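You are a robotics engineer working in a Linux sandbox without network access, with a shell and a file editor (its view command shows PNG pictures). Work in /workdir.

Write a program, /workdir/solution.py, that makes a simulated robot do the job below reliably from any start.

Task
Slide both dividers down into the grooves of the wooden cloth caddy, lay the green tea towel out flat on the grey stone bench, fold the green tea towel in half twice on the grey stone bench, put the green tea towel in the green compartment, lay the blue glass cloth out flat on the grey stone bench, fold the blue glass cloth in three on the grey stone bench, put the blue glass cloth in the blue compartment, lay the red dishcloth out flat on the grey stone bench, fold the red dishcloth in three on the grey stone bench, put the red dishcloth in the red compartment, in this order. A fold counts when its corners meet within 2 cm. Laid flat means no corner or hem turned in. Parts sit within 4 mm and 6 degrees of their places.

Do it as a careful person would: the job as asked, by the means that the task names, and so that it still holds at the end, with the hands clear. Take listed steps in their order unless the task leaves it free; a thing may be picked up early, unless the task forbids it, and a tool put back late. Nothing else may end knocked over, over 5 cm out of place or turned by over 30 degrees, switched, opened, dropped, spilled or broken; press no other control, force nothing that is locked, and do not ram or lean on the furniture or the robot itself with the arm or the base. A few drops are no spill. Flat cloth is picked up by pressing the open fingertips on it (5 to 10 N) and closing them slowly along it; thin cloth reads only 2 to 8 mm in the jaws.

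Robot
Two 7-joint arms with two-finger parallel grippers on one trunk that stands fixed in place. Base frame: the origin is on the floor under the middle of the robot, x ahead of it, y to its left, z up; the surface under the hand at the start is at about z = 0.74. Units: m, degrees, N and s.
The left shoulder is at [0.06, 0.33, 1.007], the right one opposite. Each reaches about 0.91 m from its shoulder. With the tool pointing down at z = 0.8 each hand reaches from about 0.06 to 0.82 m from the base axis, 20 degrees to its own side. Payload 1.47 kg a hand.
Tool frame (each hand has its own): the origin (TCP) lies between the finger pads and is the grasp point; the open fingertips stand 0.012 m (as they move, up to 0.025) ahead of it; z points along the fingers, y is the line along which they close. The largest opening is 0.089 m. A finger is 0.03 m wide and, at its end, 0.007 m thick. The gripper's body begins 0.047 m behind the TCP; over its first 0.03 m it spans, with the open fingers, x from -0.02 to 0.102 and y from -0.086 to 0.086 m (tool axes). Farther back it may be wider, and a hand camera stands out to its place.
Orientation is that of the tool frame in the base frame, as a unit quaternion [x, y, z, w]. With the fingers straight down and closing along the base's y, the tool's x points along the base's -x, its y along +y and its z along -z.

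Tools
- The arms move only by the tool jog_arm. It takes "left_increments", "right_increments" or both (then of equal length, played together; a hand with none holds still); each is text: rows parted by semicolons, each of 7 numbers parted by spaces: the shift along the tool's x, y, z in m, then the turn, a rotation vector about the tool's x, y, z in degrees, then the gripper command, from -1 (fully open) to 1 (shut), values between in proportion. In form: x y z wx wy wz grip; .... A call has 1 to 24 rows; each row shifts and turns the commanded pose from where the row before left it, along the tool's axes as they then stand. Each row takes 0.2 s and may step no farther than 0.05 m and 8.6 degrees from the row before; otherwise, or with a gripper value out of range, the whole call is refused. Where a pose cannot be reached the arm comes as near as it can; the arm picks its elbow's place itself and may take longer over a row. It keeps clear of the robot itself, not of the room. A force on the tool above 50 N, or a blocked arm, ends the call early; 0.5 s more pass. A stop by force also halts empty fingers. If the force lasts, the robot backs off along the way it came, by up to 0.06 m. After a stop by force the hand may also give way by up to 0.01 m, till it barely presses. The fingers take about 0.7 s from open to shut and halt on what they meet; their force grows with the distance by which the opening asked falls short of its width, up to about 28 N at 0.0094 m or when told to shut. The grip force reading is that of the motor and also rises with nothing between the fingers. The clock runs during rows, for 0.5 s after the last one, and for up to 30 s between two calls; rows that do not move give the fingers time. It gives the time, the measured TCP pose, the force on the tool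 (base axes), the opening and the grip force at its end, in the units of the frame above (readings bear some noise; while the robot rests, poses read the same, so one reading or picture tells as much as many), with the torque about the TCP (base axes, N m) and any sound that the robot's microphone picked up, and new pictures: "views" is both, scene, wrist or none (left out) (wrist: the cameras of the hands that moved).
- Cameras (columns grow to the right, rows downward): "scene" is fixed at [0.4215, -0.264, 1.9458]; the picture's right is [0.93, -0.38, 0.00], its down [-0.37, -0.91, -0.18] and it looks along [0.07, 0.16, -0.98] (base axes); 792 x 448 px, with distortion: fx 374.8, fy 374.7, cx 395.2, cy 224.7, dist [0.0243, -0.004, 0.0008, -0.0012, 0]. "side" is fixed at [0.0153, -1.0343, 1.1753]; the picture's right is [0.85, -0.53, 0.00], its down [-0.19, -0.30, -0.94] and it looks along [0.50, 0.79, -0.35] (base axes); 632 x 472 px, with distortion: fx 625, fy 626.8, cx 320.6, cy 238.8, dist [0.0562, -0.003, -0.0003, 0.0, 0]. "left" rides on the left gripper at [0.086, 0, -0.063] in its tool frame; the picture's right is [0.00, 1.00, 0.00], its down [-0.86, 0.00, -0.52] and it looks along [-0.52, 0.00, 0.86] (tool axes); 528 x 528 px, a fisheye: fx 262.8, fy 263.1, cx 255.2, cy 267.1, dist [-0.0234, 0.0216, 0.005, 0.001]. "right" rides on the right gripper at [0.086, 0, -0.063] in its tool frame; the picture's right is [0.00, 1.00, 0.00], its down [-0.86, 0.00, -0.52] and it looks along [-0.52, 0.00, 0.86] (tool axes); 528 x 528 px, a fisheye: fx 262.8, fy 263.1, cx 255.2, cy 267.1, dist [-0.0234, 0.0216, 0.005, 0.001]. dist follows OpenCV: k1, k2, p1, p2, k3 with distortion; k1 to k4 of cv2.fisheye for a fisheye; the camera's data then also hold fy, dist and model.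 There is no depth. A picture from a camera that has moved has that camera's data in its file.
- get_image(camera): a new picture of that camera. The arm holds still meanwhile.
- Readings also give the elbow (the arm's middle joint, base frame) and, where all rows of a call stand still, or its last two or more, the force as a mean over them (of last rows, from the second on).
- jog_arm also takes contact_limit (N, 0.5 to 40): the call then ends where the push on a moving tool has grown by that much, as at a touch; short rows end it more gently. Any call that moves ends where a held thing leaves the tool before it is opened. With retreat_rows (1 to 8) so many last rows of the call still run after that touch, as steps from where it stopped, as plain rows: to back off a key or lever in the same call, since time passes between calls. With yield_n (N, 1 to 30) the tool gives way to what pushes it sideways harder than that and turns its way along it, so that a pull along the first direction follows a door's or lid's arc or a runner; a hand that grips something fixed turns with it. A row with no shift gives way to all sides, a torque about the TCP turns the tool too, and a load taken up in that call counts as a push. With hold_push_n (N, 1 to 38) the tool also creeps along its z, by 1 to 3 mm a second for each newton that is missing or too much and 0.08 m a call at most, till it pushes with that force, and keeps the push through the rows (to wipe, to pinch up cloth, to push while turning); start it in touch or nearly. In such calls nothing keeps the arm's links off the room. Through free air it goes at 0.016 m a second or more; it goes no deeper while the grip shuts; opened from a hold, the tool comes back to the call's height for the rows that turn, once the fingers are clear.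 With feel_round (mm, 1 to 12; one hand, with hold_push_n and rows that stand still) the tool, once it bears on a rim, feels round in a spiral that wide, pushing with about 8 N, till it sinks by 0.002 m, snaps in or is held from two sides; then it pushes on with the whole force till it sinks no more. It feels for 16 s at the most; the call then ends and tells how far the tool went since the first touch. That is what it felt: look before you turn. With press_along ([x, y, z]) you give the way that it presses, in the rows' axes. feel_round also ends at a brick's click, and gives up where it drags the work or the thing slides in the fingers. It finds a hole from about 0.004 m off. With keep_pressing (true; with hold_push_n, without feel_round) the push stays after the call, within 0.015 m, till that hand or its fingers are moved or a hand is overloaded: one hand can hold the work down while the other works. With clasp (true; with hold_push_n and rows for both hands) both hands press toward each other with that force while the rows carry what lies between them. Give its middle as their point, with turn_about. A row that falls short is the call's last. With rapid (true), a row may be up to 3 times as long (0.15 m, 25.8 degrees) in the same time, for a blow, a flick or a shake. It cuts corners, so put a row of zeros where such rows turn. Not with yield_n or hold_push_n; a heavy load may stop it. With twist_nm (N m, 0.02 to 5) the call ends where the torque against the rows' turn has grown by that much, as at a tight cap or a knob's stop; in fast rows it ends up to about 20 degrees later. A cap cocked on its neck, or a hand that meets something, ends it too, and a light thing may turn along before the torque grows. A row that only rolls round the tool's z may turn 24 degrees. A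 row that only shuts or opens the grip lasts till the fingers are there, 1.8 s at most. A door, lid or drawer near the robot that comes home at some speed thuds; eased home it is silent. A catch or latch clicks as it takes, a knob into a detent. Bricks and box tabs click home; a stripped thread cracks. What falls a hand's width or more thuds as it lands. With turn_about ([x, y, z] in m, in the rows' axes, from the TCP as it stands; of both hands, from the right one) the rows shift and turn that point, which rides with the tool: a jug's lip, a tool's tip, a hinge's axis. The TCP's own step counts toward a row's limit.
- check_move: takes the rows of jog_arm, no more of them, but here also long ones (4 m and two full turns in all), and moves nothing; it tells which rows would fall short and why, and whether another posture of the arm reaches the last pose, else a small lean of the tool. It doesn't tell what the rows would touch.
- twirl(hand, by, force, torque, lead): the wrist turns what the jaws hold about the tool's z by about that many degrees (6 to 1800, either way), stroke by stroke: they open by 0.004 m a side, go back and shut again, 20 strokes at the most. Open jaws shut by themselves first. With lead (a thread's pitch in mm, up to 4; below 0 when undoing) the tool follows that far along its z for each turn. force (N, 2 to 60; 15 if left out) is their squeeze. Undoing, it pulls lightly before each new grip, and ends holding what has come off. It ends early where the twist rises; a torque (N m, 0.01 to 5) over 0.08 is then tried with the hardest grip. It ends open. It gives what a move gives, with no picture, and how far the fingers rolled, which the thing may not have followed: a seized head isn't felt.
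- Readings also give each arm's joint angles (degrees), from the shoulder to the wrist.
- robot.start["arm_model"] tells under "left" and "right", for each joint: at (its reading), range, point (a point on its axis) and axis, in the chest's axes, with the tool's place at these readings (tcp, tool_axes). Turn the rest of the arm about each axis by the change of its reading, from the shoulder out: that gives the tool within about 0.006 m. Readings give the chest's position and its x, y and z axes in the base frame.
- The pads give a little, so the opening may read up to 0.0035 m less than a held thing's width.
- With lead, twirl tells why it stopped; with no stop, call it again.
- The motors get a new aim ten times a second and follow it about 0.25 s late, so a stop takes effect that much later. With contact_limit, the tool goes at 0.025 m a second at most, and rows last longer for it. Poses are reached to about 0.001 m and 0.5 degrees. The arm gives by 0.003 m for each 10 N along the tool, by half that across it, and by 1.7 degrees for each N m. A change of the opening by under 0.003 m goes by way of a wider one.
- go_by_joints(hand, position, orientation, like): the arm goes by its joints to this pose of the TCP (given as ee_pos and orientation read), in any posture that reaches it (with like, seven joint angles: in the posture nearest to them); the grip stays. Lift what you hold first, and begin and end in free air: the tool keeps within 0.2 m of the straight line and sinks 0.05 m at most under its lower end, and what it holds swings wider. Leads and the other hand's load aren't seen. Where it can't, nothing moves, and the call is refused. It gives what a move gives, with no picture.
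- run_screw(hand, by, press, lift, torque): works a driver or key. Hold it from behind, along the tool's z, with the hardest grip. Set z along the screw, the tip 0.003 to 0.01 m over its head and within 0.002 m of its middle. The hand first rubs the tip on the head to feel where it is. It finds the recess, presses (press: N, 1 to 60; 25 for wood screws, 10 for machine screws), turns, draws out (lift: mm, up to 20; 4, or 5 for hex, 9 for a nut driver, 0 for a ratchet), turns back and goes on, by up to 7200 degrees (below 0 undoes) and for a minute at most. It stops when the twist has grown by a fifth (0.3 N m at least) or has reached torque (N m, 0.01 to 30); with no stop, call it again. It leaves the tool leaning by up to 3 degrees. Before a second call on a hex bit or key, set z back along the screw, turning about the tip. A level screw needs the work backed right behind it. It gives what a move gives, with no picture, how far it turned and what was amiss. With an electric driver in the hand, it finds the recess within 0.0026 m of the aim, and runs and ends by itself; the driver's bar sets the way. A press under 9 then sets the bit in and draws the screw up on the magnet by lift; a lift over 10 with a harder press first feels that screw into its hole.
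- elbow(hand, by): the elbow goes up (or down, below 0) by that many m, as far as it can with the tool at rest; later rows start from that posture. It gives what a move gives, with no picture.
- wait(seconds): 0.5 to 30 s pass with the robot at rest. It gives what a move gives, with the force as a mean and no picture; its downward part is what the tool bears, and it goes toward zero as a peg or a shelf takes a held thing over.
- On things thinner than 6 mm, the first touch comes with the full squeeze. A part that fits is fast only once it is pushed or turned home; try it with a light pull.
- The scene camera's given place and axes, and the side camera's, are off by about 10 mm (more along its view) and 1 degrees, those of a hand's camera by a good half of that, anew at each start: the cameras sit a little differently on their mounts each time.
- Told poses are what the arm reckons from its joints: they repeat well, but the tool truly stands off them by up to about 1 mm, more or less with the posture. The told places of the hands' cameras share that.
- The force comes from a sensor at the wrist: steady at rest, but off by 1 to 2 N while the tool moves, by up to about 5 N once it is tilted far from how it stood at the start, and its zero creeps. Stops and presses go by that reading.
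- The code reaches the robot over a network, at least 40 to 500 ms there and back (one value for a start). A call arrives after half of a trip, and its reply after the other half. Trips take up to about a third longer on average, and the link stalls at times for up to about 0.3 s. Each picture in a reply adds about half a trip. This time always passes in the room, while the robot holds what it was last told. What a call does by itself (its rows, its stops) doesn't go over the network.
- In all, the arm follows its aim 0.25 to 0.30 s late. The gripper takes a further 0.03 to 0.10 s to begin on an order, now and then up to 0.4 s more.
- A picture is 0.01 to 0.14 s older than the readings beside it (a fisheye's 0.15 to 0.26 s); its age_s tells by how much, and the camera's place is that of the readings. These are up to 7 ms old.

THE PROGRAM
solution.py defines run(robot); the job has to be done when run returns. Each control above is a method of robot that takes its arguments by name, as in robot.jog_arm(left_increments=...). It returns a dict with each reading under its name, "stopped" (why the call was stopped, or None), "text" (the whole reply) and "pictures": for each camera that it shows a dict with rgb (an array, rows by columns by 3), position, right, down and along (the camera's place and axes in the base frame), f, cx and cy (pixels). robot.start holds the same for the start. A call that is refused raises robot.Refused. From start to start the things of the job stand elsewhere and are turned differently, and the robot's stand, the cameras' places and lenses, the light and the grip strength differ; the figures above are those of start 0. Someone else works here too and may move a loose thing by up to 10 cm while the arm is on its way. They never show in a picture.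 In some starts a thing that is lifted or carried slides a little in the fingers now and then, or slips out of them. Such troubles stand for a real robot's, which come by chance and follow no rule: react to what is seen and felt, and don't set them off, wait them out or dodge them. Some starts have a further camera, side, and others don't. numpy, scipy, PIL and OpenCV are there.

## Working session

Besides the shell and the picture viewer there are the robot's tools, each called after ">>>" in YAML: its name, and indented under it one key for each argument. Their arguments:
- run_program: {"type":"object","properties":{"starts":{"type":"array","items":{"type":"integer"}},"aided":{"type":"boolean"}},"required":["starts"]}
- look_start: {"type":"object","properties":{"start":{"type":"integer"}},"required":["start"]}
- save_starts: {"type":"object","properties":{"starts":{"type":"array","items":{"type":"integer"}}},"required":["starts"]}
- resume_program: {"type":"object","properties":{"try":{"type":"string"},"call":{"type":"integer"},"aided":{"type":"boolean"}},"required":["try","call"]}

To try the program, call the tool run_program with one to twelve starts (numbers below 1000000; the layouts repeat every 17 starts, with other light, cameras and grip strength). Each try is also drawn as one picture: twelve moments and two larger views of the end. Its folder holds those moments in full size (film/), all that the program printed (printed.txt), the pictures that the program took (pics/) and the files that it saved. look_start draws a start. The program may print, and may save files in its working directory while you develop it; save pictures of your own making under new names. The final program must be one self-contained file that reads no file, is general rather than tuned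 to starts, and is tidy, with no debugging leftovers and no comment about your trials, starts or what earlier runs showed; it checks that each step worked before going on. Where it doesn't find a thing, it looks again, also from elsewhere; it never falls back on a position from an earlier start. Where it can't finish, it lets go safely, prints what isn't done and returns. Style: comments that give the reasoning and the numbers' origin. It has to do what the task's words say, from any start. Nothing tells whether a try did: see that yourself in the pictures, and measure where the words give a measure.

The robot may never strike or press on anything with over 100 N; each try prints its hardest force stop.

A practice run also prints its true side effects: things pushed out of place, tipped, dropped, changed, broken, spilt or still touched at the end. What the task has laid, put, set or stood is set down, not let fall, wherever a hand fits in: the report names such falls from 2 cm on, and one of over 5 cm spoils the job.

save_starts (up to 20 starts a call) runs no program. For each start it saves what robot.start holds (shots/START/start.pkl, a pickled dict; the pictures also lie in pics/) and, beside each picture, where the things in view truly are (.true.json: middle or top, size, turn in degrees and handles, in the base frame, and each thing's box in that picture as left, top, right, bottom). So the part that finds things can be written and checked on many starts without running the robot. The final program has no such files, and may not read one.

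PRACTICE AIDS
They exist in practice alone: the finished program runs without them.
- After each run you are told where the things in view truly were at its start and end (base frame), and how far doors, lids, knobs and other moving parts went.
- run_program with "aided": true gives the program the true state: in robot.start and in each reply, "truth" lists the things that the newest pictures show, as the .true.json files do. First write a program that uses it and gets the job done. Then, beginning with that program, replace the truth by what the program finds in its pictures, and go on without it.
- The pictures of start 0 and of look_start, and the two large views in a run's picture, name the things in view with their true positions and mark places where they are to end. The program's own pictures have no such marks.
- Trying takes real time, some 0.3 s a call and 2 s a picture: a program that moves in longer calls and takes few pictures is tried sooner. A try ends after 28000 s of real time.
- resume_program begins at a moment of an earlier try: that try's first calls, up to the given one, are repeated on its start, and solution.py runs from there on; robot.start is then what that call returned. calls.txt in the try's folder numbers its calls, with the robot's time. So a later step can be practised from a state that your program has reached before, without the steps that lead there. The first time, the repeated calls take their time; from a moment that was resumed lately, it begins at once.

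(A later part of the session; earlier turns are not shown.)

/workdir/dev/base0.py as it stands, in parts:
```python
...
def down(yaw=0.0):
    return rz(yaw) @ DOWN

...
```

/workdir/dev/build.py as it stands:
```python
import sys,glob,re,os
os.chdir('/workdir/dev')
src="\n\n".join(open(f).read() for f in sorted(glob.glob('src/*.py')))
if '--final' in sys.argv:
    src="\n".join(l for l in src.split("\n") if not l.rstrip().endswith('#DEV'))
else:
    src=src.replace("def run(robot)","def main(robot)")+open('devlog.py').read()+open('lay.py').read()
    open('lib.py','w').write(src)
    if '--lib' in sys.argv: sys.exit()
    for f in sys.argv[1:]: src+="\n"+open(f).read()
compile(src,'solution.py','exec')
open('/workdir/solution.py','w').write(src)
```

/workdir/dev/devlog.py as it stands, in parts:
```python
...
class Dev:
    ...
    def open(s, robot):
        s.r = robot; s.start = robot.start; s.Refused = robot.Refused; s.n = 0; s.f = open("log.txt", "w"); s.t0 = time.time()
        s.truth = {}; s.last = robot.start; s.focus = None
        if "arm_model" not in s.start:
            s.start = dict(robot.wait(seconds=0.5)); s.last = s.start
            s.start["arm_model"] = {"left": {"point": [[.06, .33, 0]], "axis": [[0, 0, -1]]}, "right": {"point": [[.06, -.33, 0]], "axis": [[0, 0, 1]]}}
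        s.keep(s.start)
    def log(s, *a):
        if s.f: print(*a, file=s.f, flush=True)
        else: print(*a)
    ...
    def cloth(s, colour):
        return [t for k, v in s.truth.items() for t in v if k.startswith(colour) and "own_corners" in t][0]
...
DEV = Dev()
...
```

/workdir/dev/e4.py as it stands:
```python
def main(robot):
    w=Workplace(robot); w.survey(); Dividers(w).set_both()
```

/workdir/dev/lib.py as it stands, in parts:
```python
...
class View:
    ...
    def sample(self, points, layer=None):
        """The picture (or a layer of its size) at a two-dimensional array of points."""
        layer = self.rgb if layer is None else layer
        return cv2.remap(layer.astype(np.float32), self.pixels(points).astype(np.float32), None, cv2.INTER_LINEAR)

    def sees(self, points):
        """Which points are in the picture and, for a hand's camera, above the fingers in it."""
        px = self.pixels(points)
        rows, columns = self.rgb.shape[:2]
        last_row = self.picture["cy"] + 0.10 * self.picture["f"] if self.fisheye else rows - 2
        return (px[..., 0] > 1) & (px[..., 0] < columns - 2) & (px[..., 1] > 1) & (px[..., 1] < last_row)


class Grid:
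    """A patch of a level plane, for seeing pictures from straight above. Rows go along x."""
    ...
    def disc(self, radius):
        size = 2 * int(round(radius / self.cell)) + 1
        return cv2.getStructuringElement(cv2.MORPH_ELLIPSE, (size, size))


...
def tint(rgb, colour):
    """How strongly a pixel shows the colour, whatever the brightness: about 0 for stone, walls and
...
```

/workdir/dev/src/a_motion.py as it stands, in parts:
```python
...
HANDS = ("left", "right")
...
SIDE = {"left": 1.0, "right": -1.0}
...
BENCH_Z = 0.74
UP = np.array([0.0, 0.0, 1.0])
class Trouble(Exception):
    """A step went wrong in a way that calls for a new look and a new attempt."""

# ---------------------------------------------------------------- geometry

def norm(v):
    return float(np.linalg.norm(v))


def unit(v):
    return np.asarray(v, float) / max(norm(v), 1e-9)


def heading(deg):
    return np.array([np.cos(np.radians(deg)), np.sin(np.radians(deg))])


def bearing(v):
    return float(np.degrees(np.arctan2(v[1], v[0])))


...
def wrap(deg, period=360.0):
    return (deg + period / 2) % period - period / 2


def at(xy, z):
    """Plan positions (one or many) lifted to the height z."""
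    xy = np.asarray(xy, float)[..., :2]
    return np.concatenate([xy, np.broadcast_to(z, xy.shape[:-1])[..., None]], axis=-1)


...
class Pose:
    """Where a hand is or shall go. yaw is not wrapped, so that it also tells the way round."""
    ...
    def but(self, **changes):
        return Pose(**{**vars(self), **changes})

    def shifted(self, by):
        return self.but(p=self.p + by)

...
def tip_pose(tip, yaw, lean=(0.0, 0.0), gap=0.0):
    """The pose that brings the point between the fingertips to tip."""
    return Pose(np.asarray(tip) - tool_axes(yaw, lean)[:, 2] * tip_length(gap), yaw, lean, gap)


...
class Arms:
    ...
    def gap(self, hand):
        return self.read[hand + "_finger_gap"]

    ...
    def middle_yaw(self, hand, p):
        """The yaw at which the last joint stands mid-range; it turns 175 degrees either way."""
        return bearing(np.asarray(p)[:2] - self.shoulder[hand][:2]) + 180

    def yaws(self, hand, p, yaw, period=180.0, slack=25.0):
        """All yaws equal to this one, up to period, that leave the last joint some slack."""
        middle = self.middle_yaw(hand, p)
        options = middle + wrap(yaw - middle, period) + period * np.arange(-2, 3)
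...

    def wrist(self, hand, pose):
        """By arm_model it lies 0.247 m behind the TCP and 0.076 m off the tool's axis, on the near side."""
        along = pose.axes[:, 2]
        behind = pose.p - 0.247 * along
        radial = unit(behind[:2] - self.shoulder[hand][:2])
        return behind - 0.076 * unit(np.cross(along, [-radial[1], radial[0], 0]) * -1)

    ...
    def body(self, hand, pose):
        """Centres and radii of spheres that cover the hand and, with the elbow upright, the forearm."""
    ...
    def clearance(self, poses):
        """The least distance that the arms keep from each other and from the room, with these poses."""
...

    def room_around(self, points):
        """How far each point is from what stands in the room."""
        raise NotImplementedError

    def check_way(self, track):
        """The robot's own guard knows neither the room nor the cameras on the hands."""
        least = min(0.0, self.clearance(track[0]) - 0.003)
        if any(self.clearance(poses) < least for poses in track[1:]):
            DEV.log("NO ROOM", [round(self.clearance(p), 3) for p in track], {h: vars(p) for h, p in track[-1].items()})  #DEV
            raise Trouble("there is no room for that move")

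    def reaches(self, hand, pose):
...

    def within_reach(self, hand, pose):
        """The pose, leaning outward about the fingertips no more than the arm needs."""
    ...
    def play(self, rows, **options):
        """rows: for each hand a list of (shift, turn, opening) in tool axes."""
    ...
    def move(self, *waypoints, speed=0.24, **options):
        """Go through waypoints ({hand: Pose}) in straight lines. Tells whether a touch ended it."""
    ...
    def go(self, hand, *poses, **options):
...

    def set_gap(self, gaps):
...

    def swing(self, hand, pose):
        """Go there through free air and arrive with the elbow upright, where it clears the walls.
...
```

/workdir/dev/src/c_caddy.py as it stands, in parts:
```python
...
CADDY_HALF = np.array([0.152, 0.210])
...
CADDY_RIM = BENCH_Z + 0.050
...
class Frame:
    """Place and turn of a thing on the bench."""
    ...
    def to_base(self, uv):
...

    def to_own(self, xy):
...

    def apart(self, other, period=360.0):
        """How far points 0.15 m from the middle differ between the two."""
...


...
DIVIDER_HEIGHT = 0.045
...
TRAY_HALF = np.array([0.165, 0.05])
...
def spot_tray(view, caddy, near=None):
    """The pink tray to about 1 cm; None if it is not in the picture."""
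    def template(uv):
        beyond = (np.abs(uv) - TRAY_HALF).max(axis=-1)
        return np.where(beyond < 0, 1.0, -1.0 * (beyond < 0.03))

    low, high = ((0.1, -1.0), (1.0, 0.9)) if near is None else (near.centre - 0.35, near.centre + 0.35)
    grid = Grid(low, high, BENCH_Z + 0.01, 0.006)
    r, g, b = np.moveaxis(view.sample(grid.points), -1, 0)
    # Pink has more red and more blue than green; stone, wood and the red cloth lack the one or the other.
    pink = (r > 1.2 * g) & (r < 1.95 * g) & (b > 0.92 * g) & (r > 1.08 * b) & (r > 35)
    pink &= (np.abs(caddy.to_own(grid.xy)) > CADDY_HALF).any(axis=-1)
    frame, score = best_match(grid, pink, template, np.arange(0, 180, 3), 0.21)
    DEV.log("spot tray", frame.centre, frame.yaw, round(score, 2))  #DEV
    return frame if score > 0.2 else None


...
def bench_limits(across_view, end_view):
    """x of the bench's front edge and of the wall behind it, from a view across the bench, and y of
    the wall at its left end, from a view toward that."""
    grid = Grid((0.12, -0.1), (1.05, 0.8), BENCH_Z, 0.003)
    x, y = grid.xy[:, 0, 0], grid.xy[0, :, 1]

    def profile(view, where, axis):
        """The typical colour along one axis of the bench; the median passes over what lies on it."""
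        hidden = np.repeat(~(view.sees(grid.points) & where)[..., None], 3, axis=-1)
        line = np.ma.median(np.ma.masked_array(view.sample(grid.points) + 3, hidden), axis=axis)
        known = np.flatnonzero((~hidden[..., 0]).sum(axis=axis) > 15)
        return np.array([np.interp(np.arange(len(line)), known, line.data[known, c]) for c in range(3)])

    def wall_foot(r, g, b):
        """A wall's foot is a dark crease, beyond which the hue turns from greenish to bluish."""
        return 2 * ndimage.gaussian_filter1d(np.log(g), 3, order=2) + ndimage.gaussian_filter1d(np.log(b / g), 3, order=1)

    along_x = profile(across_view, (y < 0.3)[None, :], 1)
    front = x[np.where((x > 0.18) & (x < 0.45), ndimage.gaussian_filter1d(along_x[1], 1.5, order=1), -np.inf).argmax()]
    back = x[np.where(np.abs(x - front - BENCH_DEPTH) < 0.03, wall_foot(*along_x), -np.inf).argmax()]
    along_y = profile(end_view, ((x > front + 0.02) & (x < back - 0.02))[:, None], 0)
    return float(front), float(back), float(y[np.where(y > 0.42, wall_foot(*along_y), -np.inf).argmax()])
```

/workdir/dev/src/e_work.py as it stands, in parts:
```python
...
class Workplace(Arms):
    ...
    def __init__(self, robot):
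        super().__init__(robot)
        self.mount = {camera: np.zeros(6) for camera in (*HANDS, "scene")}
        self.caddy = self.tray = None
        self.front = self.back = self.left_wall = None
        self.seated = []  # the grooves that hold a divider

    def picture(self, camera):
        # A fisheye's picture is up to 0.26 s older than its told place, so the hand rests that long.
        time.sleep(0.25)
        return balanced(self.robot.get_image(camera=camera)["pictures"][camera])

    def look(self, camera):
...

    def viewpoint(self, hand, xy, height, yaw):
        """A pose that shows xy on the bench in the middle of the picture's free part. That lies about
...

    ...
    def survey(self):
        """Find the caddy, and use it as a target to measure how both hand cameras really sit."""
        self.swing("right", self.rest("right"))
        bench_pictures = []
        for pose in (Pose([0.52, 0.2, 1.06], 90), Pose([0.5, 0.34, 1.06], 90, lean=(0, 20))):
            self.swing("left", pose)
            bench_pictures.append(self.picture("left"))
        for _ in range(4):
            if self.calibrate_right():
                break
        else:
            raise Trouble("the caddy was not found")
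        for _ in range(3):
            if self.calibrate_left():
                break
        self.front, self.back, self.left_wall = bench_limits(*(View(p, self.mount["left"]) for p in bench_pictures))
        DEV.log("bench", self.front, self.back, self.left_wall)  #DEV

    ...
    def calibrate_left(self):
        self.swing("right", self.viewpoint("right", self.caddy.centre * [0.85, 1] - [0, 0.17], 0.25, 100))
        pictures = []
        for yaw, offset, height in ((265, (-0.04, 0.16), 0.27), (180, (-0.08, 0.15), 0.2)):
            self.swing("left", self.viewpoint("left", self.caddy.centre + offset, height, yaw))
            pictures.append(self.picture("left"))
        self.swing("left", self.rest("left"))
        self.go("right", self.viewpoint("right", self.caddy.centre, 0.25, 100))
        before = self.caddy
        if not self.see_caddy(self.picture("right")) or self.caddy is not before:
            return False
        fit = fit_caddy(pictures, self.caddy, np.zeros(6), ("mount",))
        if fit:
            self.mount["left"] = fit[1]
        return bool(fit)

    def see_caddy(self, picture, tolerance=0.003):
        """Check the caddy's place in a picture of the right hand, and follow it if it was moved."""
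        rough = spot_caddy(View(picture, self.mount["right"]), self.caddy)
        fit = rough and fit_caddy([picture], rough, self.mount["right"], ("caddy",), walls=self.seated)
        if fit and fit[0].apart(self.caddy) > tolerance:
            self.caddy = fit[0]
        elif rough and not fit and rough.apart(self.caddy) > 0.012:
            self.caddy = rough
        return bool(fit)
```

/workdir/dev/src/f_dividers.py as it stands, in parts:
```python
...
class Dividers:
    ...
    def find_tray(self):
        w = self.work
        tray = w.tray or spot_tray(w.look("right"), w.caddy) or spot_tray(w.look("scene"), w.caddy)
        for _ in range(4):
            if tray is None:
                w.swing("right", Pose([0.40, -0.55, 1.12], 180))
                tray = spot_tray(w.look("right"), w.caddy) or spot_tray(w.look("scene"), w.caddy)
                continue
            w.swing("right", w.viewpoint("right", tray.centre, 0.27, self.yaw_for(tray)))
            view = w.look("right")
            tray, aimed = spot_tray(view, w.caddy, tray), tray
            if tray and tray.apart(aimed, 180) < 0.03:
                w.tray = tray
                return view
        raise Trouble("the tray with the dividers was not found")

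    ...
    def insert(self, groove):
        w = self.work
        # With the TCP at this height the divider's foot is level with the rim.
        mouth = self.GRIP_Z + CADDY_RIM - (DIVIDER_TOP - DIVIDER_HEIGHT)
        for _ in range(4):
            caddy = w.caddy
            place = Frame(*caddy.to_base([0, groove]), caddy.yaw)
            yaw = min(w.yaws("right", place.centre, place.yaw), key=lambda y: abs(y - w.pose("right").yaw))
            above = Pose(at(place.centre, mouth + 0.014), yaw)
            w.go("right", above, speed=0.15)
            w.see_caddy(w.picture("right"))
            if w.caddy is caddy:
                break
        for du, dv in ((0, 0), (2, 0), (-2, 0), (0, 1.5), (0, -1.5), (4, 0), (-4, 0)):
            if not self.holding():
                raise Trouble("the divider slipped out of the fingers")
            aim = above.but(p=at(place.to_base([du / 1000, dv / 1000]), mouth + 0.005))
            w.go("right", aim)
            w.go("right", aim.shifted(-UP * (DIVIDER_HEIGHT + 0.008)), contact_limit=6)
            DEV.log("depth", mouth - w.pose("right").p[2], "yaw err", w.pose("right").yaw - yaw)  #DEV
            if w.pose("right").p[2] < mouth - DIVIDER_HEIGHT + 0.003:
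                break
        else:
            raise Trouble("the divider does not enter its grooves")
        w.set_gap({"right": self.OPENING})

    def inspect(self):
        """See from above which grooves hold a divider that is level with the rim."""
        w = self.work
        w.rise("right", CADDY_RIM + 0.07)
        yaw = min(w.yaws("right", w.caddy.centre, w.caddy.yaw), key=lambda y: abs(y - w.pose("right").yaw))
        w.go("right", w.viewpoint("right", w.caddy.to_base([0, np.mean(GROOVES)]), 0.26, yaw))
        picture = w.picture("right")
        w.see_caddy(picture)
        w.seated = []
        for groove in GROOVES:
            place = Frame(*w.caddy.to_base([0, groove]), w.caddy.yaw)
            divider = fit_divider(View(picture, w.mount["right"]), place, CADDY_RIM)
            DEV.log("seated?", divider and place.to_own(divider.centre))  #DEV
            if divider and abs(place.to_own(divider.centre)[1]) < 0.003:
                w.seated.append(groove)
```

```bash
cd /workdir/dev && sed -i 's/\[-radial\[1\], radial\[0\], 0\]) \* -1)/[-radial[1], radial[0], 0]))/' src/a_motion.py && python3 - <<'E'
s=open('src/e_work.py').read()
s=s.replace('''        self.front = self.back = self.left_wall = None
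''','''        self.front, self.back, self.left_wall = -np.inf, np.inf, np.inf
''')
s=s.replace('''    def picture(self, camera):''','''    def room_around(self, points):
        return np.minimum(self.back - points[:, 0], self.left_wall - points[:, 1])

    def picture(self, camera):''')
s=s.replace("    def see_caddy(self, picture, tolerance=0.003):\n","    def see_caddy(self, picture):\n")
s=s.replace('''        if fit and fit[0].apart(self.caddy) > tolerance:
            self.caddy = fit[0]
        elif rough and not fit and rough''','''        if fit:
            self.caddy = fit[0]
        elif rough and rough''')
s=s.replace('or self.caddy is not before:','or self.caddy.apart(before) > 0.003:')
open('src/e_work.py','w').write(s)

s=open('src/c_caddy.py').read()
s=s.replace("((0.1, -1.0), (1.0, 0.9)) if near is None","((0.1, -1.0), (1.0, 0.0)) if near is None")
s=s.replace('''    """The pink tray to about 1 cm; None if it is not in the picture."""''','''    """The pink tray, on the right hand's half of the bench, to about 1 cm; None if it is not in the picture."""''')
s=s.replace("return frame if score > 0.2 else None","return frame if score > 0.3 else None")
s=s.replace("    return float(front), float(back), float(y[np.where(y > 0.42, wall_foot(*along_y), -np.inf).argmax()])",
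'''    left = y[np.where(y > 0.42, wall_foot(*along_y), -np.inf).argmax()]
    return float(front + 0.006), float(back - 0.012), float(left - 0.012)  # less the width of the blur''')
open('src/c_caddy.py','w').write(s)

s=open('src/f_dividers.py').read()
old=s[s.index("        tray = w.tray or spot_tray"):s.index("        for _ in range(4):\n            if tray is None")]
s=s.replace(old,"        tray = w.tray\n").replace("        for _ in range(4):\n            if tray is None","        for _ in range(6):\n            if tray is None").replace("Pose([0.40, -0.55, 1.12], 180)","Pose([0.45, -0.55, 1.08], 160)")
old=s[s.index("            if w.caddy is caddy:"):s.index("    def inspect(self):")]
new='''            if w.caddy.apart(caddy) < 0.005:
                break
        place = Frame(*w.caddy.to_base([0, groove]), w.caddy.yaw)
        aim = Pose(at(place.centre, mouth + 0.002), yaw + wrap(place.yaw - yaw, 180))
        w.go("right", aim)
        w.go("right", aim)
        for radius in (0, 0.0015, 0.0025, 0.0035, 0.0045, 0.0045):
            z = w.pose("right").p[2]
            ring = [aim.but(p=at(place.to_base(radius * heading(a)), z)) for a in range(0, 361, 45)]
            w.go("right", *ring[:9 if radius else 3], aim.but(p=at(place.centre, z)), hold_push_n=2)
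            DEV.log("depth", radius, round(mouth - w.pose("right").p[2], 4), "off", place.to_own(w.pose("right").p), "yaw err", round(w.pose("right").yaw - aim.yaw, 2), "tilt torque", round(np.dot(w.read["right_wrist_torque"][:2], place.v), 2))  #DEV
            if mouth - w.pose("right").p[2] > 0.027:
                break
        w.go("right", w.pose("right").but(p=at(w.pose("right").p, mouth - DIVIDER_HEIGHT - 0.003)), contact_limit=6)
        DEV.log("depth end", mouth - w.pose("right").p[2])  #DEV
        if w.pose("right").p[2] > mouth - DIVIDER_HEIGHT + 0.003:
            raise Trouble("the divider does not enter its grooves")
        w.set_gap({"right": self.OPENING})

'''
s=s.replace(old,new)
open('src/f_dividers.py','w').write(s)
E
cat > src/d_outline.py <<'E'
# ---------------------------------------------------------------- seeing cloth

CLOTH_SIZE = {"green": (0.39, 0.26), "blue": (0.245, 0.216), "red": (0.245, 0.216)}


class Tip:
    """A convex corner of a silhouette. outward is the bearing of its bisector, out of the cloth."""

    def __init__(self, xy, outward, angle, index=0):
        self.xy, self.outward, self.angle, self.index = np.array(xy, float), outward, angle, index
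        self.trust = 0.0


class Outline:
    """A cloth's silhouette on the bench."""

    def __init__(self, view, colour, rough, shown):
        self.view, self.colour = view, colour
        self.grid = grid = Grid(rough.min(axis=0) - 0.03, rough.max(axis=0) + 0.03, BENCH_Z + 0.003, 0.001)
        self.rgb = view.sample(grid.points)
        self.dye = tint(cv2.GaussianBlur(self.rgb, (0, 0), 1.0), colour) * shown(grid)
        dyed = (self.dye > 0.4 * np.median(self.dye[self.dye > 0.14])).astype(np.uint8)
        # Closing bridges the white lines of the pattern.
        closed = cv2.morphologyEx(cv2.morphologyEx(dyed, cv2.MORPH_OPEN, np.ones((2, 2))), cv2.MORPH_CLOSE, grid.disc(0.009))
        border = max(cv2.findContours(closed, cv2.RETR_EXTERNAL, cv2.CHAIN_APPROX_NONE)[0], key=cv2.contourArea)
        self.mask = cv2.drawContours(np.zeros_like(closed), [border], 0, 1, -1)
        self.area = float(self.mask.sum()) * grid.cell ** 2
        self.centre = grid.xy[self.mask > 0].mean(axis=0)
        rim = ndimage.gaussian_filter1d(grid.low + border[:, 0, ::-1] * grid.cell, 1.5, axis=0, mode="wrap")
        if cv2.contourArea(rim.astype(np.float32), oriented=True) < 0:
            rim = rim[::-1]
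        way = np.r_[0, np.cumsum(np.linalg.norm(np.diff(rim, axis=0), axis=1))]
        self.rim = np.column_stack([np.interp(np.arange(0, way[-1], 0.001), way, c) for c in rim.T])  # anticlockwise, 1 mm apart
        self.tips = self.find_tips()

    def find_tips(self):
        rim = self.rim
        before, after = rim - np.roll(rim, 20, axis=0), np.roll(rim, -20, axis=0) - rim
        bend = np.degrees(np.arctan2(before[:, 0] * after[:, 1] - before[:, 1] * after[:, 0], (before * after).sum(axis=1)))
        tips = []
        for i in np.flatnonzero((bend == ndimage.maximum_filter1d(bend, 31, mode="wrap")) & (bend > 35)):
            lines = []
            for sign in (-1, 1):
                points = rim[(i + sign * np.arange(4, 28)) % len(rim)]
                direction = np.linalg.svd(points - points.mean(axis=0))[2][0]
                lines.append((points.mean(axis=0), direction * np.sign(direction @ (points[-1] - points[0]))))
            (p, a), (q, b) = lines
            apex = p + a * np.linalg.lstsq(np.column_stack([a, -b]), q - p, rcond=None)[0][0]
            if norm(apex - rim[i]) > 0.008:
                apex = rim[i]
            tips.append(Tip(apex, bearing(-a - b), np.degrees(np.arccos(np.clip(a @ b, -1, 1))), i))
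        return tips


def find_cloth(view, colour, work):
    """The outline of a cloth on the bench, or None where too little of it shows."""
    def shown(grid):
        beside_caddy = (np.abs(work.caddy.to_own(grid.xy)) > CADDY_HALF).any(axis=-1)
        if work.tray:
            beside_caddy &= (np.abs(work.tray.to_own(grid.xy)) > TRAY_HALF + 0.015).any(axis=-1)
        return view.sees(grid.points) & beside_caddy & (grid.xy[..., 0] > work.front)

    grid = Grid((work.front, -1.25), (work.back + 0.03, work.left_wall + 0.03), BENCH_Z, 0.004)
    dyed = ((tint(view.sample(grid.points), colour) > 0.16) & shown(grid)).astype(np.uint8)
    blobs = cv2.morphologyEx(cv2.morphologyEx(dyed, cv2.MORPH_OPEN, np.ones((2, 2))), cv2.MORPH_CLOSE, grid.disc(0.016))
    count, labels, stats, _ = cv2.connectedComponentsWithStats(blobs)
    if count < 2 or stats[1:, cv2.CC_STAT_AREA].max() * grid.cell ** 2 < 0.003:
        return None
    return Outline(view, colour, grid.xy[labels == 1 + stats[1:, cv2.CC_STAT_AREA].argmax()], shown)
E
cat > src/g_hands.py <<'E'
# ---------------------------------------------------------------- handling cloth

class Hold:
    """Where to pinch: the spot, the bearing of the ridge that the jaws raise, and their opening."""

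    def __init__(self, xy, ridge, gap=0.05, leeway=45):
        self.xy, self.ridge, self.gap, self.leeway = np.array(xy, float), ridge, gap, leeway


def corner_hold(tip, inset=0.02):
    return Hold(tip.xy - inset * heading(tip.outward), tip.outward)


class Hands(Workplace):
    """The moves with which cloth is looked at, picked up and put down."""

    PRESS = 6.0

    def lane_right(self, near, far):
        """The least y at which the bench is clear of the caddy between these x."""
        edge = self.caddy.to_base(CADDY_HALF * [[1, 1], [-1, 1], [-1, -1], [1, -1], [1, 1]])
        edge = np.concatenate([np.linspace(a, b, 30) for a, b in zip(edge, edge[1:])])
        return float(np.max(edge[:, 1], where=(edge[:, 0] > near) & (edge[:, 0] < far), initial=-0.2))

    def travel(self, goals, *then):
        """Bring empty hands to their goals by the first way that has room."""
        now = {h: self.pose(h) for h in goals}

        def raised(poses, apart):
            out = {}
            for h, pose in poses.items():
                p = [min(pose.p[0], self.back - 0.13), min(pose.p[1] + SIDE[h] * apart, self.left_wall - 0.13), max(pose.p[2], 0.9)]
                out[h] = self.within_reach(h, pose.but(p=p, lean=(0, 0)))
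            return out

        ways = [[], [raised(goals, 0.06)], [raised(now, 0.06), raised(goals, 0.06)], [raised(now, 0.2), raised(goals, 0.2)],
                [raised(now, 0.35), raised(goals, 0.35)]]
        for way in ways[:-1]:
            try:
                return self.move(*way, goals, *then)
            except NoRoom:
                pass
        return self.move(*ways[-1], goals, *then)

    def straighten(self):
        for hand in HANDS:
            pose = self.pose(hand)
            if norm(self.body(hand, pose)[0][-1] - self.read[hand + "_elbow"]) > 0.035:
                self.swing(hand, pose)

    def look_down(self, xy, height=0.31):
        """A view of the bench around xy from the left hand, with the right one drawn aside."""
        xy = np.minimum(xy, [self.front + 0.3, self.left_wall - 0.1])
        aside = Pose([0.42, min(xy[1] - 0.42, -0.15), 0.98], 170, gap=0.05)
        self.travel({"left": self.viewpoint("left", xy, height, 270), "right": aside})
        self.straighten()
        return self.look("left")

    def pinch_poses(self, hand, hold):
        """(cost, pose) of the ways in which a hand can take a hold, best first. The hand may only
        pitch about the closing line, since both fingertips have to bear on the bench."""
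        options = []
        for twist in (t for t in (0, 22, -22, 45, -45, 68, -68, 90) if abs(t) <= hold.leeway):
            for yaw in self.yaws(hand, hold.xy, hold.ridge + twist, slack=12):
                for pitch in (0, -10, 10, -20, 20, -30, -40):
                    # A pitched fingertip touches with the edge on the wrist's side.
                    edge = 0.011 * np.sign(pitch)
                    tip = at(hold.xy + edge * heading(yaw), BENCH_Z + edge * np.sin(np.radians(pitch)))
                    pose = tip_pose(tip, yaw, pitch * heading(yaw), hold.gap)
                    if self.reaches(hand, pose.shifted(UP * 0.06)) and self.fits(hand, pose):
                        cost = (twist / 40) ** 2 + abs(pitch) / 12 + (abs(yaw - self.middle_yaw(hand, hold.xy)) / 170) ** 3
                        options.append((cost, pose))
        return sorted(options, key=lambda option: option[0])

    def fits(self, hand, pose):
        """Whether a hand on the bench keeps off the walls and the caddy."""
        centres, radii = self.body(hand, pose)
        beyond = np.column_stack([np.abs(self.caddy.to_own(centres)) - CADDY_HALF, centres[:, 2] - CADDY_RIM])
        room = np.minimum(self.room_around(centres), np.linalg.norm(np.maximum(beyond, 0), axis=1))
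        return (room - radii).min() > 0.004

    def pinch(self, poses, over=0.06):
        """Press the open fingertips on the cloth and close them slowly."""
        self.travel({h: p.shifted(UP * over) for h, p in poses.items()}, {h: p.shifted(UP * 0.025) for h, p in poses.items()},
                    {h: p.shifted(UP * 0.012) for h, p in poses.items()}, {h: p.shifted(UP * 0.006) for h, p in poses.items()})
        still = np.zeros(3)
        self.play({h: [(still, still, p.gap)] * 4 for h, p in poses.items()}, hold_push_n=self.PRESS)
        self.play({h: [(still, still, gap) for gap in np.linspace(p.gap, 0, 4)[1:]] for h, p in poses.items()}, hold_push_n=self.PRESS)

    def holds(self, hand):
        return self.asked_gap[hand] == 0 and self.gap(hand) > 0.0008

    def let_go(self, hands, gap=0.045):
        self.set_gap({h: gap for h in hands})
        self.move({h: self.within_reach(h, self.pose(h).shifted(UP * 0.09)) for h in hands}, speed=0.15)

    def carried(self, hand, xy, height, yaw):
        return self.within_reach(hand, tip_pose(at(xy, BENCH_Z + height), yaw))

    def trail(self, hand, length, start, end, yaw):
        """Lift the cloth till it hangs over start, and lay it by drawing it to end."""
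        here = self.pose(hand)
        way = norm(end - start)
        slope_end = start + unit(end - start) * min(way - 0.02, 1.1 * length)
        self.go(hand, self.carried(hand, here.tip[:2] + 0.15 * (start - here.tip[:2]), 0.6 * length, here.yaw),
                self.carried(hand, start, length, yaw))
        if not self.holds(hand):
            raise Trouble("the cloth is not in the fingers")
        self.go(hand, self.carried(hand, slope_end, 0.03, yaw), self.carried(hand, end, 0.012, yaw), speed=0.2)
        self.let_go([hand])
E
python3 - <<'E'
s=open('/workdir/dev/src/a_motion.py').read()
s=s.replace('''

# ---------------------------------------------------------------- geometry''','''

class NoRoom(Trouble):
    """A move was not begun, because an arm would have hit something."""


# ---------------------------------------------------------------- geometry''')
s=s.replace('raise Trouble("there is no room for that move")','raise NoRoom("there is no room for that move")')
s=s.replace('''DEV.log("NO ROOM", [round(self.clearance(p), 3) for p in track], {h: vars(p) for h, p in track[-1].items()})''','''DEV.log("NO ROOM", np.argmin([self.clearance(p) for p in track]), len(track), round(min(self.clearance(p) for p in track), 3), {h[0]: (p.p, round(p.yaw), p.lean.round()) for h, p in track[-1].items()})''')
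open('/workdir/dev/src/a_motion.py','w').write(s)
E
python3 build.py e4.py
```

```text
(no output)
```

>>> run_program:
  starts: [19,20,21,22,24,18]
  aided: true

```text
start 19: the program ran to its end; ended at 111 s after 69 calls; force stops 0; side effects: none; picture: runs/008_start19/film.png
truly, at the start (base frame, m): wooden cloth caddy middle [0.461, -0.295, 0.765], turned 90.0 degrees; caddy divider middle [0.52, -0.55, 0.766], turned 12.0 degrees; caddy divider middle [0.529, -0.593, 0.766], turned 12.0 degrees; green tea towel middle [0.717, 0.273, 0.762], its own corners [[0.648, 0.321, 0.743], [0.676, 0.197, 0.741], [0.795, 0.207, 0.742], [0.762, 0.397, 0.741]], 23% lying open; grey stone bench top [0.512, -0.4, 0.74], turned -90.0 degrees; green compartment top [0.342, -0.295, 0.745], turned 90.0 degrees; blue glass cloth middle [0.308, 0.249, 0.758], its own corners [[0.37, 0.306, 0.741], [0.386, 0.256, 0.747], [0.249, 0.162, 0.741], [0.334, 0.256, 0.772]], 26% lying open; blue compartment top [0.49, -0.295, 0.745], turned 90.0 degrees; red dishcloth middle [0.471, 0.232, 0.755], its own corners [[0.48, 0.26, 0.741], [0.53, 0.171, 0.759], [0.366, 0.251, 0.779], [0.49, 0.352, 0.741]], 38% lying open; red compartment top [0.609, -0.296, 0.745], turned 90.0 degrees
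truly, at the end (base frame, m): wooden cloth caddy middle [0.467, -0.295, 0.765], turned 90.0 degrees; caddy divider middle [0.435, -0.296, 0.767], turned 90.0 degrees; caddy divider middle [0.554, -0.295, 0.767], turned 90.0 degrees; green tea towel middle [0.717, 0.273, 0.762], its own corners [[0.648, 0.321, 0.743], [0.676, 0.197, 0.741], [0.795, 0.207, 0.742], [0.762, 0.397, 0.741]], 23% lying open; grey stone bench top [0.512, -0.4, 0.74], turned -90.0 degrees; green compartment top [0.348, -0.295, 0.745], turned 90.0 degrees; blue glass cloth middle [0.308, 0.249, 0.758], its own corners [[0.37, 0.306, 0.741], [0.386, 0.256, 0.747], [0.249, 0.162, 0.741], [0.334, 0.256, 0.772]], 26% lying open; blue compartment top [0.495, -0.295, 0.745], turned 90.0 degrees; red dishcloth middle [0.471, 0.232, 0.755], its own corners [[0.48, 0.26, 0.741], [0.53, 0.171, 0.759], [0.366, 0.251, 0.779], [0.49, 0.352, 0.741]], 38% lying open; red compartment top [0.614, -0.295, 0.745], turned 90.0 degrees; pink tray middle [0.525, -0.572, 0.749], turned -77.0 degrees

start 20: the program ran to its end; ended at 136 s after 84 calls; force stops 0; side effects: none; picture: runs/008_start20/film.png
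truly, at the start (base frame, m): wooden cloth caddy middle [0.539, -0.272, 0.765], turned -99.0 degrees; caddy divider middle [0.508, -0.55, 0.766], turned -5.0 degrees; caddy divider middle [0.504, -0.594, 0.766], turned -5.0 degrees; green tea towel middle [0.714, 0.261, 0.763], its own corners [[0.647, 0.316, 0.741], [0.677, 0.18, 0.741], [0.743, 0.218, 0.752], [0.753, 0.372, 0.742]], 21% lying open; grey stone bench top [0.512, -0.4, 0.74], turned -90.0 degrees; green compartment top [0.657, -0.291, 0.745], turned -99.0 degrees; blue glass cloth middle [0.283, 0.278, 0.757], its own corners [[0.347, 0.325, 0.741], [0.383, 0.277, 0.756], [0.248, 0.159, 0.743], [0.284, 0.267, 0.766]], 32% lying open; blue compartment top [0.511, -0.267, 0.745], turned -99.0 degrees; red dishcloth middle [0.467, 0.277, 0.757], its own corners [[0.469, 0.296, 0.741], [0.544, 0.195, 0.749], [0.459, 0.266, 0.788], [0.427, 0.405, 0.741]], 39% lying open; red compartment top [0.394, -0.248, 0.745], turned -99.0 degrees
truly, at the end (base frame, m): wooden cloth caddy middle [0.537, -0.268, 0.765], turned -100.0 degrees; caddy divider middle [0.568, -0.274, 0.767], turned 80.0 degrees; caddy divider middle [0.432, -0.305, 0.775], turned 65.0 degrees; green tea towel middle [0.714, 0.261, 0.763], its own corners [[0.647, 0.316, 0.741], [0.677, 0.18, 0.741], [0.743, 0.218, 0.752], [0.753, 0.372, 0.742]], 21% lying open; grey stone bench top [0.512, -0.4, 0.74], turned -90.0 degrees; green compartment top [0.654, -0.288, 0.745], turned -100.0 degrees; blue glass cloth middle [0.283, 0.278, 0.757], its own corners [[0.347, 0.325, 0.741], [0.383, 0.277, 0.756], [0.248, 0.159, 0.743], [0.284, 0.267, 0.766]], 32% lying open; blue compartment top [0.509, -0.263, 0.745], turned -100.0 degrees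; red dishcloth middle [0.467, 0.277, 0.757], its own corners [[0.469, 0.296, 0.741], [0.544, 0.195, 0.749], [0.459, 0.266, 0.788], [0.427, 0.405, 0.741]], 39% lying open; red compartment top [0.392, -0.243, 0.745], turned -100.0 degrees; pink tray middle [0.507, -0.57, 0.749], turned -96.0 degrees
  File "solution.py", line 1031, in run
    try: main(DEV)
         ~~~~^^^^^
  File "solution.py", line 1038, in main
    w=Workplace(robot); w.survey(); Dividers(w).set_both()
                                    ~~~~~~~~~~~~~~~~~~~~^^
  File "solution.py", line 778, in set_both
    raise Trouble("a divider would not stay in its groove")
<run_path>.Trouble: a divider would not stay in its groove

start 21: the program ran to its end; ended at 123 s after 69 calls; force stops 0; side effects: none; picture: runs/008_start21/film.png
truly, at the start (base frame, m): wooden cloth caddy middle [0.514, -0.204, 0.765], turned -96.0 degrees; caddy divider middle [0.446, -0.486, 0.766], turned -17.0 degrees; caddy divider middle [0.433, -0.528, 0.766], turned -17.0 degrees; green tea towel middle [0.715, 0.341, 0.763], its own corners [[0.653, 0.382, 0.741], [0.676, 0.249, 0.741], [0.752, 0.361, 0.803], [0.71, 0.458, 0.742]], 23% lying open; grey stone bench top [0.512, -0.35, 0.74], turned -90.0 degrees; green compartment top [0.632, -0.216, 0.745], turned -96.0 degrees; blue glass cloth middle [0.307, 0.288, 0.757], its own corners [[0.38, 0.331, 0.741], [0.399, 0.271, 0.756], [0.244, 0.196, 0.741], [0.3, 0.298, 0.792]], 30% lying open; blue compartment top [0.486, -0.201, 0.745], turned -96.0 degrees; red dishcloth middle [0.468, 0.406, 0.755], its own corners [[0.479, 0.438, 0.741], [0.536, 0.312, 0.747], [0.414, 0.352, 0.753], [0.451, 0.536, 0.741]], 37% lying open; red compartment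 top [0.367, -0.189, 0.745], turned -96.0 degrees; pink tray middle [0.439, -0.507, 0.749], turned -107.0 degrees
truly, at the end (base frame, m): wooden cloth caddy middle [0.51, -0.204, 0.765], turned -94.0 degrees; caddy divider middle [0.542, -0.206, 0.767], turned -94.0 degrees; caddy divider middle [0.423, -0.196, 0.767], turned -94.0 degrees; green tea towel middle [0.715, 0.341, 0.763], its own corners [[0.653, 0.382, 0.741], [0.676, 0.249, 0.741], [0.752, 0.361, 0.803], [0.71, 0.458, 0.742]], 23% lying open; grey stone bench top [0.512, -0.35, 0.74], turned -90.0 degrees; green compartment top [0.629, -0.213, 0.745], turned -94.0 degrees; blue glass cloth middle [0.307, 0.288, 0.757], its own corners [[0.38, 0.331, 0.741], [0.399, 0.271, 0.756], [0.244, 0.196, 0.741], [0.3, 0.298, 0.792]], 30% lying open; blue compartment top [0.482, -0.202, 0.745], turned -94.0 degrees; red dishcloth middle [0.468, 0.406, 0.755], its own corners [[0.479, 0.438, 0.741], [0.536, 0.312, 0.747], [0.414, 0.352, 0.753], [0.451, 0.536, 0.741]], 37% lying open; red compartment top [0.363, -0.193, 0.745], turned -94.0 degrees; pink tray middle [0.438, -0.511, 0.749], turned -107.0 degrees

start 22: the program ran to its end; ended at 120 s after 69 calls; force stops 0; side effects: none; picture: runs/008_start22/film.png
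truly, at the start (base frame, m): wooden cloth caddy middle [0.522, -0.198, 0.765], turned 106.0 degrees; caddy divider middle [0.533, -0.502, 0.766], turned -19.0 degrees; caddy divider middle [0.518, -0.544, 0.766], turned -19.0 degrees; green tea towel middle [0.721, 0.4, 0.76], its own corners [[0.648, 0.442, 0.741], [0.69, 0.303, 0.741], [0.733, 0.479, 0.76], [0.728, 0.557, 0.741]], 27% lying open; grey stone bench top [0.512, -0.35, 0.74], turned -90.0 degrees; green compartment top [0.408, -0.231, 0.745], turned 106.0 degrees; blue glass cloth middle [0.279, 0.34, 0.755], its own corners [[0.365, 0.368, 0.746], [0.378, 0.306, 0.757], [0.219, 0.259, 0.706], [0.281, 0.345, 0.792]], 31% lying open; blue compartment top [0.549, -0.19, 0.745], turned 106.0 degrees; red dishcloth middle [0.471, 0.318, 0.757], its own corners [[0.473, 0.344, 0.741], [0.531, 0.257, 0.756], [0.381, 0.288, 0.741], [0.437, 0.415, 0.741]], 32% lying open; red compartment top [0.664, -0.158, 0.745], turned 106.0 degrees
truly, at the end (base frame, m): wooden cloth caddy middle [0.522, -0.199, 0.765], turned 106.0 degrees; caddy divider middle [0.492, -0.208, 0.767], turned -74.0 degrees; caddy divider middle [0.607, -0.175, 0.767], turned -73.0 degrees; green tea towel middle [0.721, 0.4, 0.76], its own corners [[0.648, 0.442, 0.741], [0.69, 0.303, 0.741], [0.733, 0.479, 0.76], [0.728, 0.557, 0.741]], 27% lying open; grey stone bench top [0.512, -0.35, 0.74], turned -90.0 degrees; green compartment top [0.408, -0.233, 0.745], turned 106.0 degrees; blue glass cloth middle [0.279, 0.34, 0.755], its own corners [[0.365, 0.368, 0.746], [0.378, 0.306, 0.757], [0.219, 0.259, 0.706], [0.281, 0.345, 0.792]], 31% lying open; blue compartment top [0.549, -0.191, 0.745], turned 106.0 degrees; red dishcloth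 middle [0.471, 0.318, 0.757], its own corners [[0.473, 0.344, 0.741], [0.531, 0.257, 0.756], [0.381, 0.288, 0.741], [0.437, 0.415, 0.741]], 32% lying open; red compartment top [0.664, -0.157, 0.745], turned 106.0 degrees

start 24: the program ran to its end; ended at 101 s after 56 calls; force stops 0; side effects: linen divider1 is still touched; picture: runs/008_start24/film.png
truly, at the start (base frame, m): wooden cloth caddy middle [0.525, -0.223, 0.765], turned 73.0 degrees; caddy divider middle [0.42, -0.539, 0.766], turned -5.0 degrees; caddy divider middle [0.416, -0.583, 0.766], turned -5.0 degrees; green tea towel middle [0.716, 0.271, 0.763], its own corners [[0.631, 0.304, 0.741], [0.667, 0.175, 0.745], [0.755, 0.291, 0.757], [0.718, 0.426, 0.742]], 26% lying open; grey stone bench top [0.512, -0.4, 0.74], turned -90.0 degrees; green compartment top [0.411, -0.189, 0.745], turned 73.0 degrees; blue glass cloth middle [0.299, 0.246, 0.764], its own corners [[0.349, 0.293, 0.741], [0.395, 0.249, 0.742], [0.252, 0.137, 0.746], [0.318, 0.241, 0.77]], 30% lying open; blue compartment top [0.552, -0.232, 0.745], turned 73.0 degrees; red dishcloth middle [0.479, 0.288, 0.757], its own corners [[0.489, 0.296, 0.741], [0.453, 0.258, 0.741], [0.463, 0.356, 0.755], [0.538, 0.328, 0.741]], 21% lying open; red compartment top [0.666, -0.267, 0.745], turned 73.0 degrees
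truly, at the end (base frame, m): wooden cloth caddy middle [0.527, -0.222, 0.765], turned 73.0 degrees; caddy divider middle [0.449, -0.241, 0.773], turned 68.0 degrees; caddy divider middle [0.497, -0.213, 0.767], turned 73.0 degrees; green tea towel middle [0.716, 0.271, 0.763], its own corners [[0.631, 0.304, 0.741], [0.667, 0.175, 0.745], [0.755, 0.291, 0.757], [0.718, 0.426, 0.742]], 26% lying open; grey stone bench top [0.512, -0.4, 0.74], turned -90.0 degrees; green compartment top [0.413, -0.187, 0.745], turned 73.0 degrees; blue glass cloth middle [0.299, 0.246, 0.764], its own corners [[0.349, 0.293, 0.741], [0.395, 0.249, 0.742], [0.252, 0.137, 0.746], [0.318, 0.241, 0.77]], 30% lying open; blue compartment top [0.554, -0.23, 0.745], turned 73.0 degrees; red dishcloth middle [0.479, 0.288, 0.757], its own corners [[0.489, 0.296, 0.741], [0.453, 0.258, 0.741], [0.463, 0.356, 0.755], [0.538, 0.328, 0.741]], 21% lying open; red compartment top [0.668, -0.265, 0.745], turned 73.0 degrees; pink tray middle [0.418, -0.561, 0.749], turned -95.0 degrees
, line 1031, in run
    try: main(DEV)
         ~~~~^^^^^
  File "solution.py", line 1038, in main
    w=Workplace(robot); w.survey(); Dividers(w).set_both()
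                                    ~~~~~~~~~~~~~~~~~~~~^^
  File "solution.py", line 773, in set_both
    DEV.log("TROUBLE", trouble); assert not self.holding()  #DEV
                                        ^^^^^^^^^^^^^^^^^^
AssertionError

start 18: the program ran to its end; ended at 118 s after 69 calls; force stops 0; side effects: none; picture: runs/008_start18/film.png
truly, at the start (base frame, m): wooden cloth caddy middle [0.595, -0.265, 0.765], turned 76.0 degrees; caddy divider middle [0.586, -0.548, 0.766], turned 5.0 degrees; caddy divider middle [0.59, -0.592, 0.766], turned 5.0 degrees; green tea towel middle [0.837, 0.264, 0.765], its own corners [[0.737, 0.308, 0.741], [0.782, 0.184, 0.741], [0.878, 0.181, 0.743], [0.867, 0.36, 0.753]], 22% lying open; grey stone bench top [0.612, -0.4, 0.74], turned -90.0 degrees; green compartment top [0.479, -0.237, 0.745], turned 76.0 degrees; blue glass cloth middle [0.405, 0.259, 0.758], its own corners [[0.474, 0.296, 0.741], [0.473, 0.211, 0.741], [0.319, 0.181, 0.741], [0.45, 0.27, 0.767]], 27% lying open; blue compartment top [0.622, -0.272, 0.745], turned 76.0 degrees; red dishcloth middle [0.582, 0.325, 0.755], its own corners [[0.579, 0.332, 0.741], [0.631, 0.251, 0.759], [0.476, 0.242, 0.741], [0.53, 0.45, 0.741]], 45% lying open; red compartment top [0.738, -0.3, 0.745], turned 76.0 degrees
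truly, at the end (base frame, m): wooden cloth caddy middle [0.592, -0.262, 0.765], turned 77.0 degrees; caddy divider middle [0.561, -0.256, 0.767], turned 77.0 degrees; caddy divider middle [0.678, -0.283, 0.767], turned 77.0 degrees; green tea towel middle [0.837, 0.264, 0.765], its own corners [[0.737, 0.308, 0.741], [0.782, 0.184, 0.741], [0.878, 0.181, 0.743], [0.867, 0.36, 0.753]], 22% lying open; grey stone bench top [0.612, -0.4, 0.74], turned -90.0 degrees; green compartment top [0.476, -0.236, 0.745], turned 77.0 degrees; blue glass cloth middle [0.405, 0.259, 0.758], its own corners [[0.474, 0.296, 0.741], [0.473, 0.211, 0.741], [0.319, 0.181, 0.741], [0.45, 0.27, 0.767]], 27% lying open; blue compartment top [0.62, -0.269, 0.745], turned 77.0 degrees; red dishcloth middle [0.582, 0.325, 0.755], its own corners [[0.579, 0.332, 0.741], [0.631, 0.251, 0.759], [0.476, 0.242, 0.741], [0.53, 0.45, 0.741]], 45% lying open; red compartment top [0.736, -0.296, 0.745], turned 77.0 degrees; pink tray middle [0.588, -0.57, 0.749], turned -86.0 degrees
```

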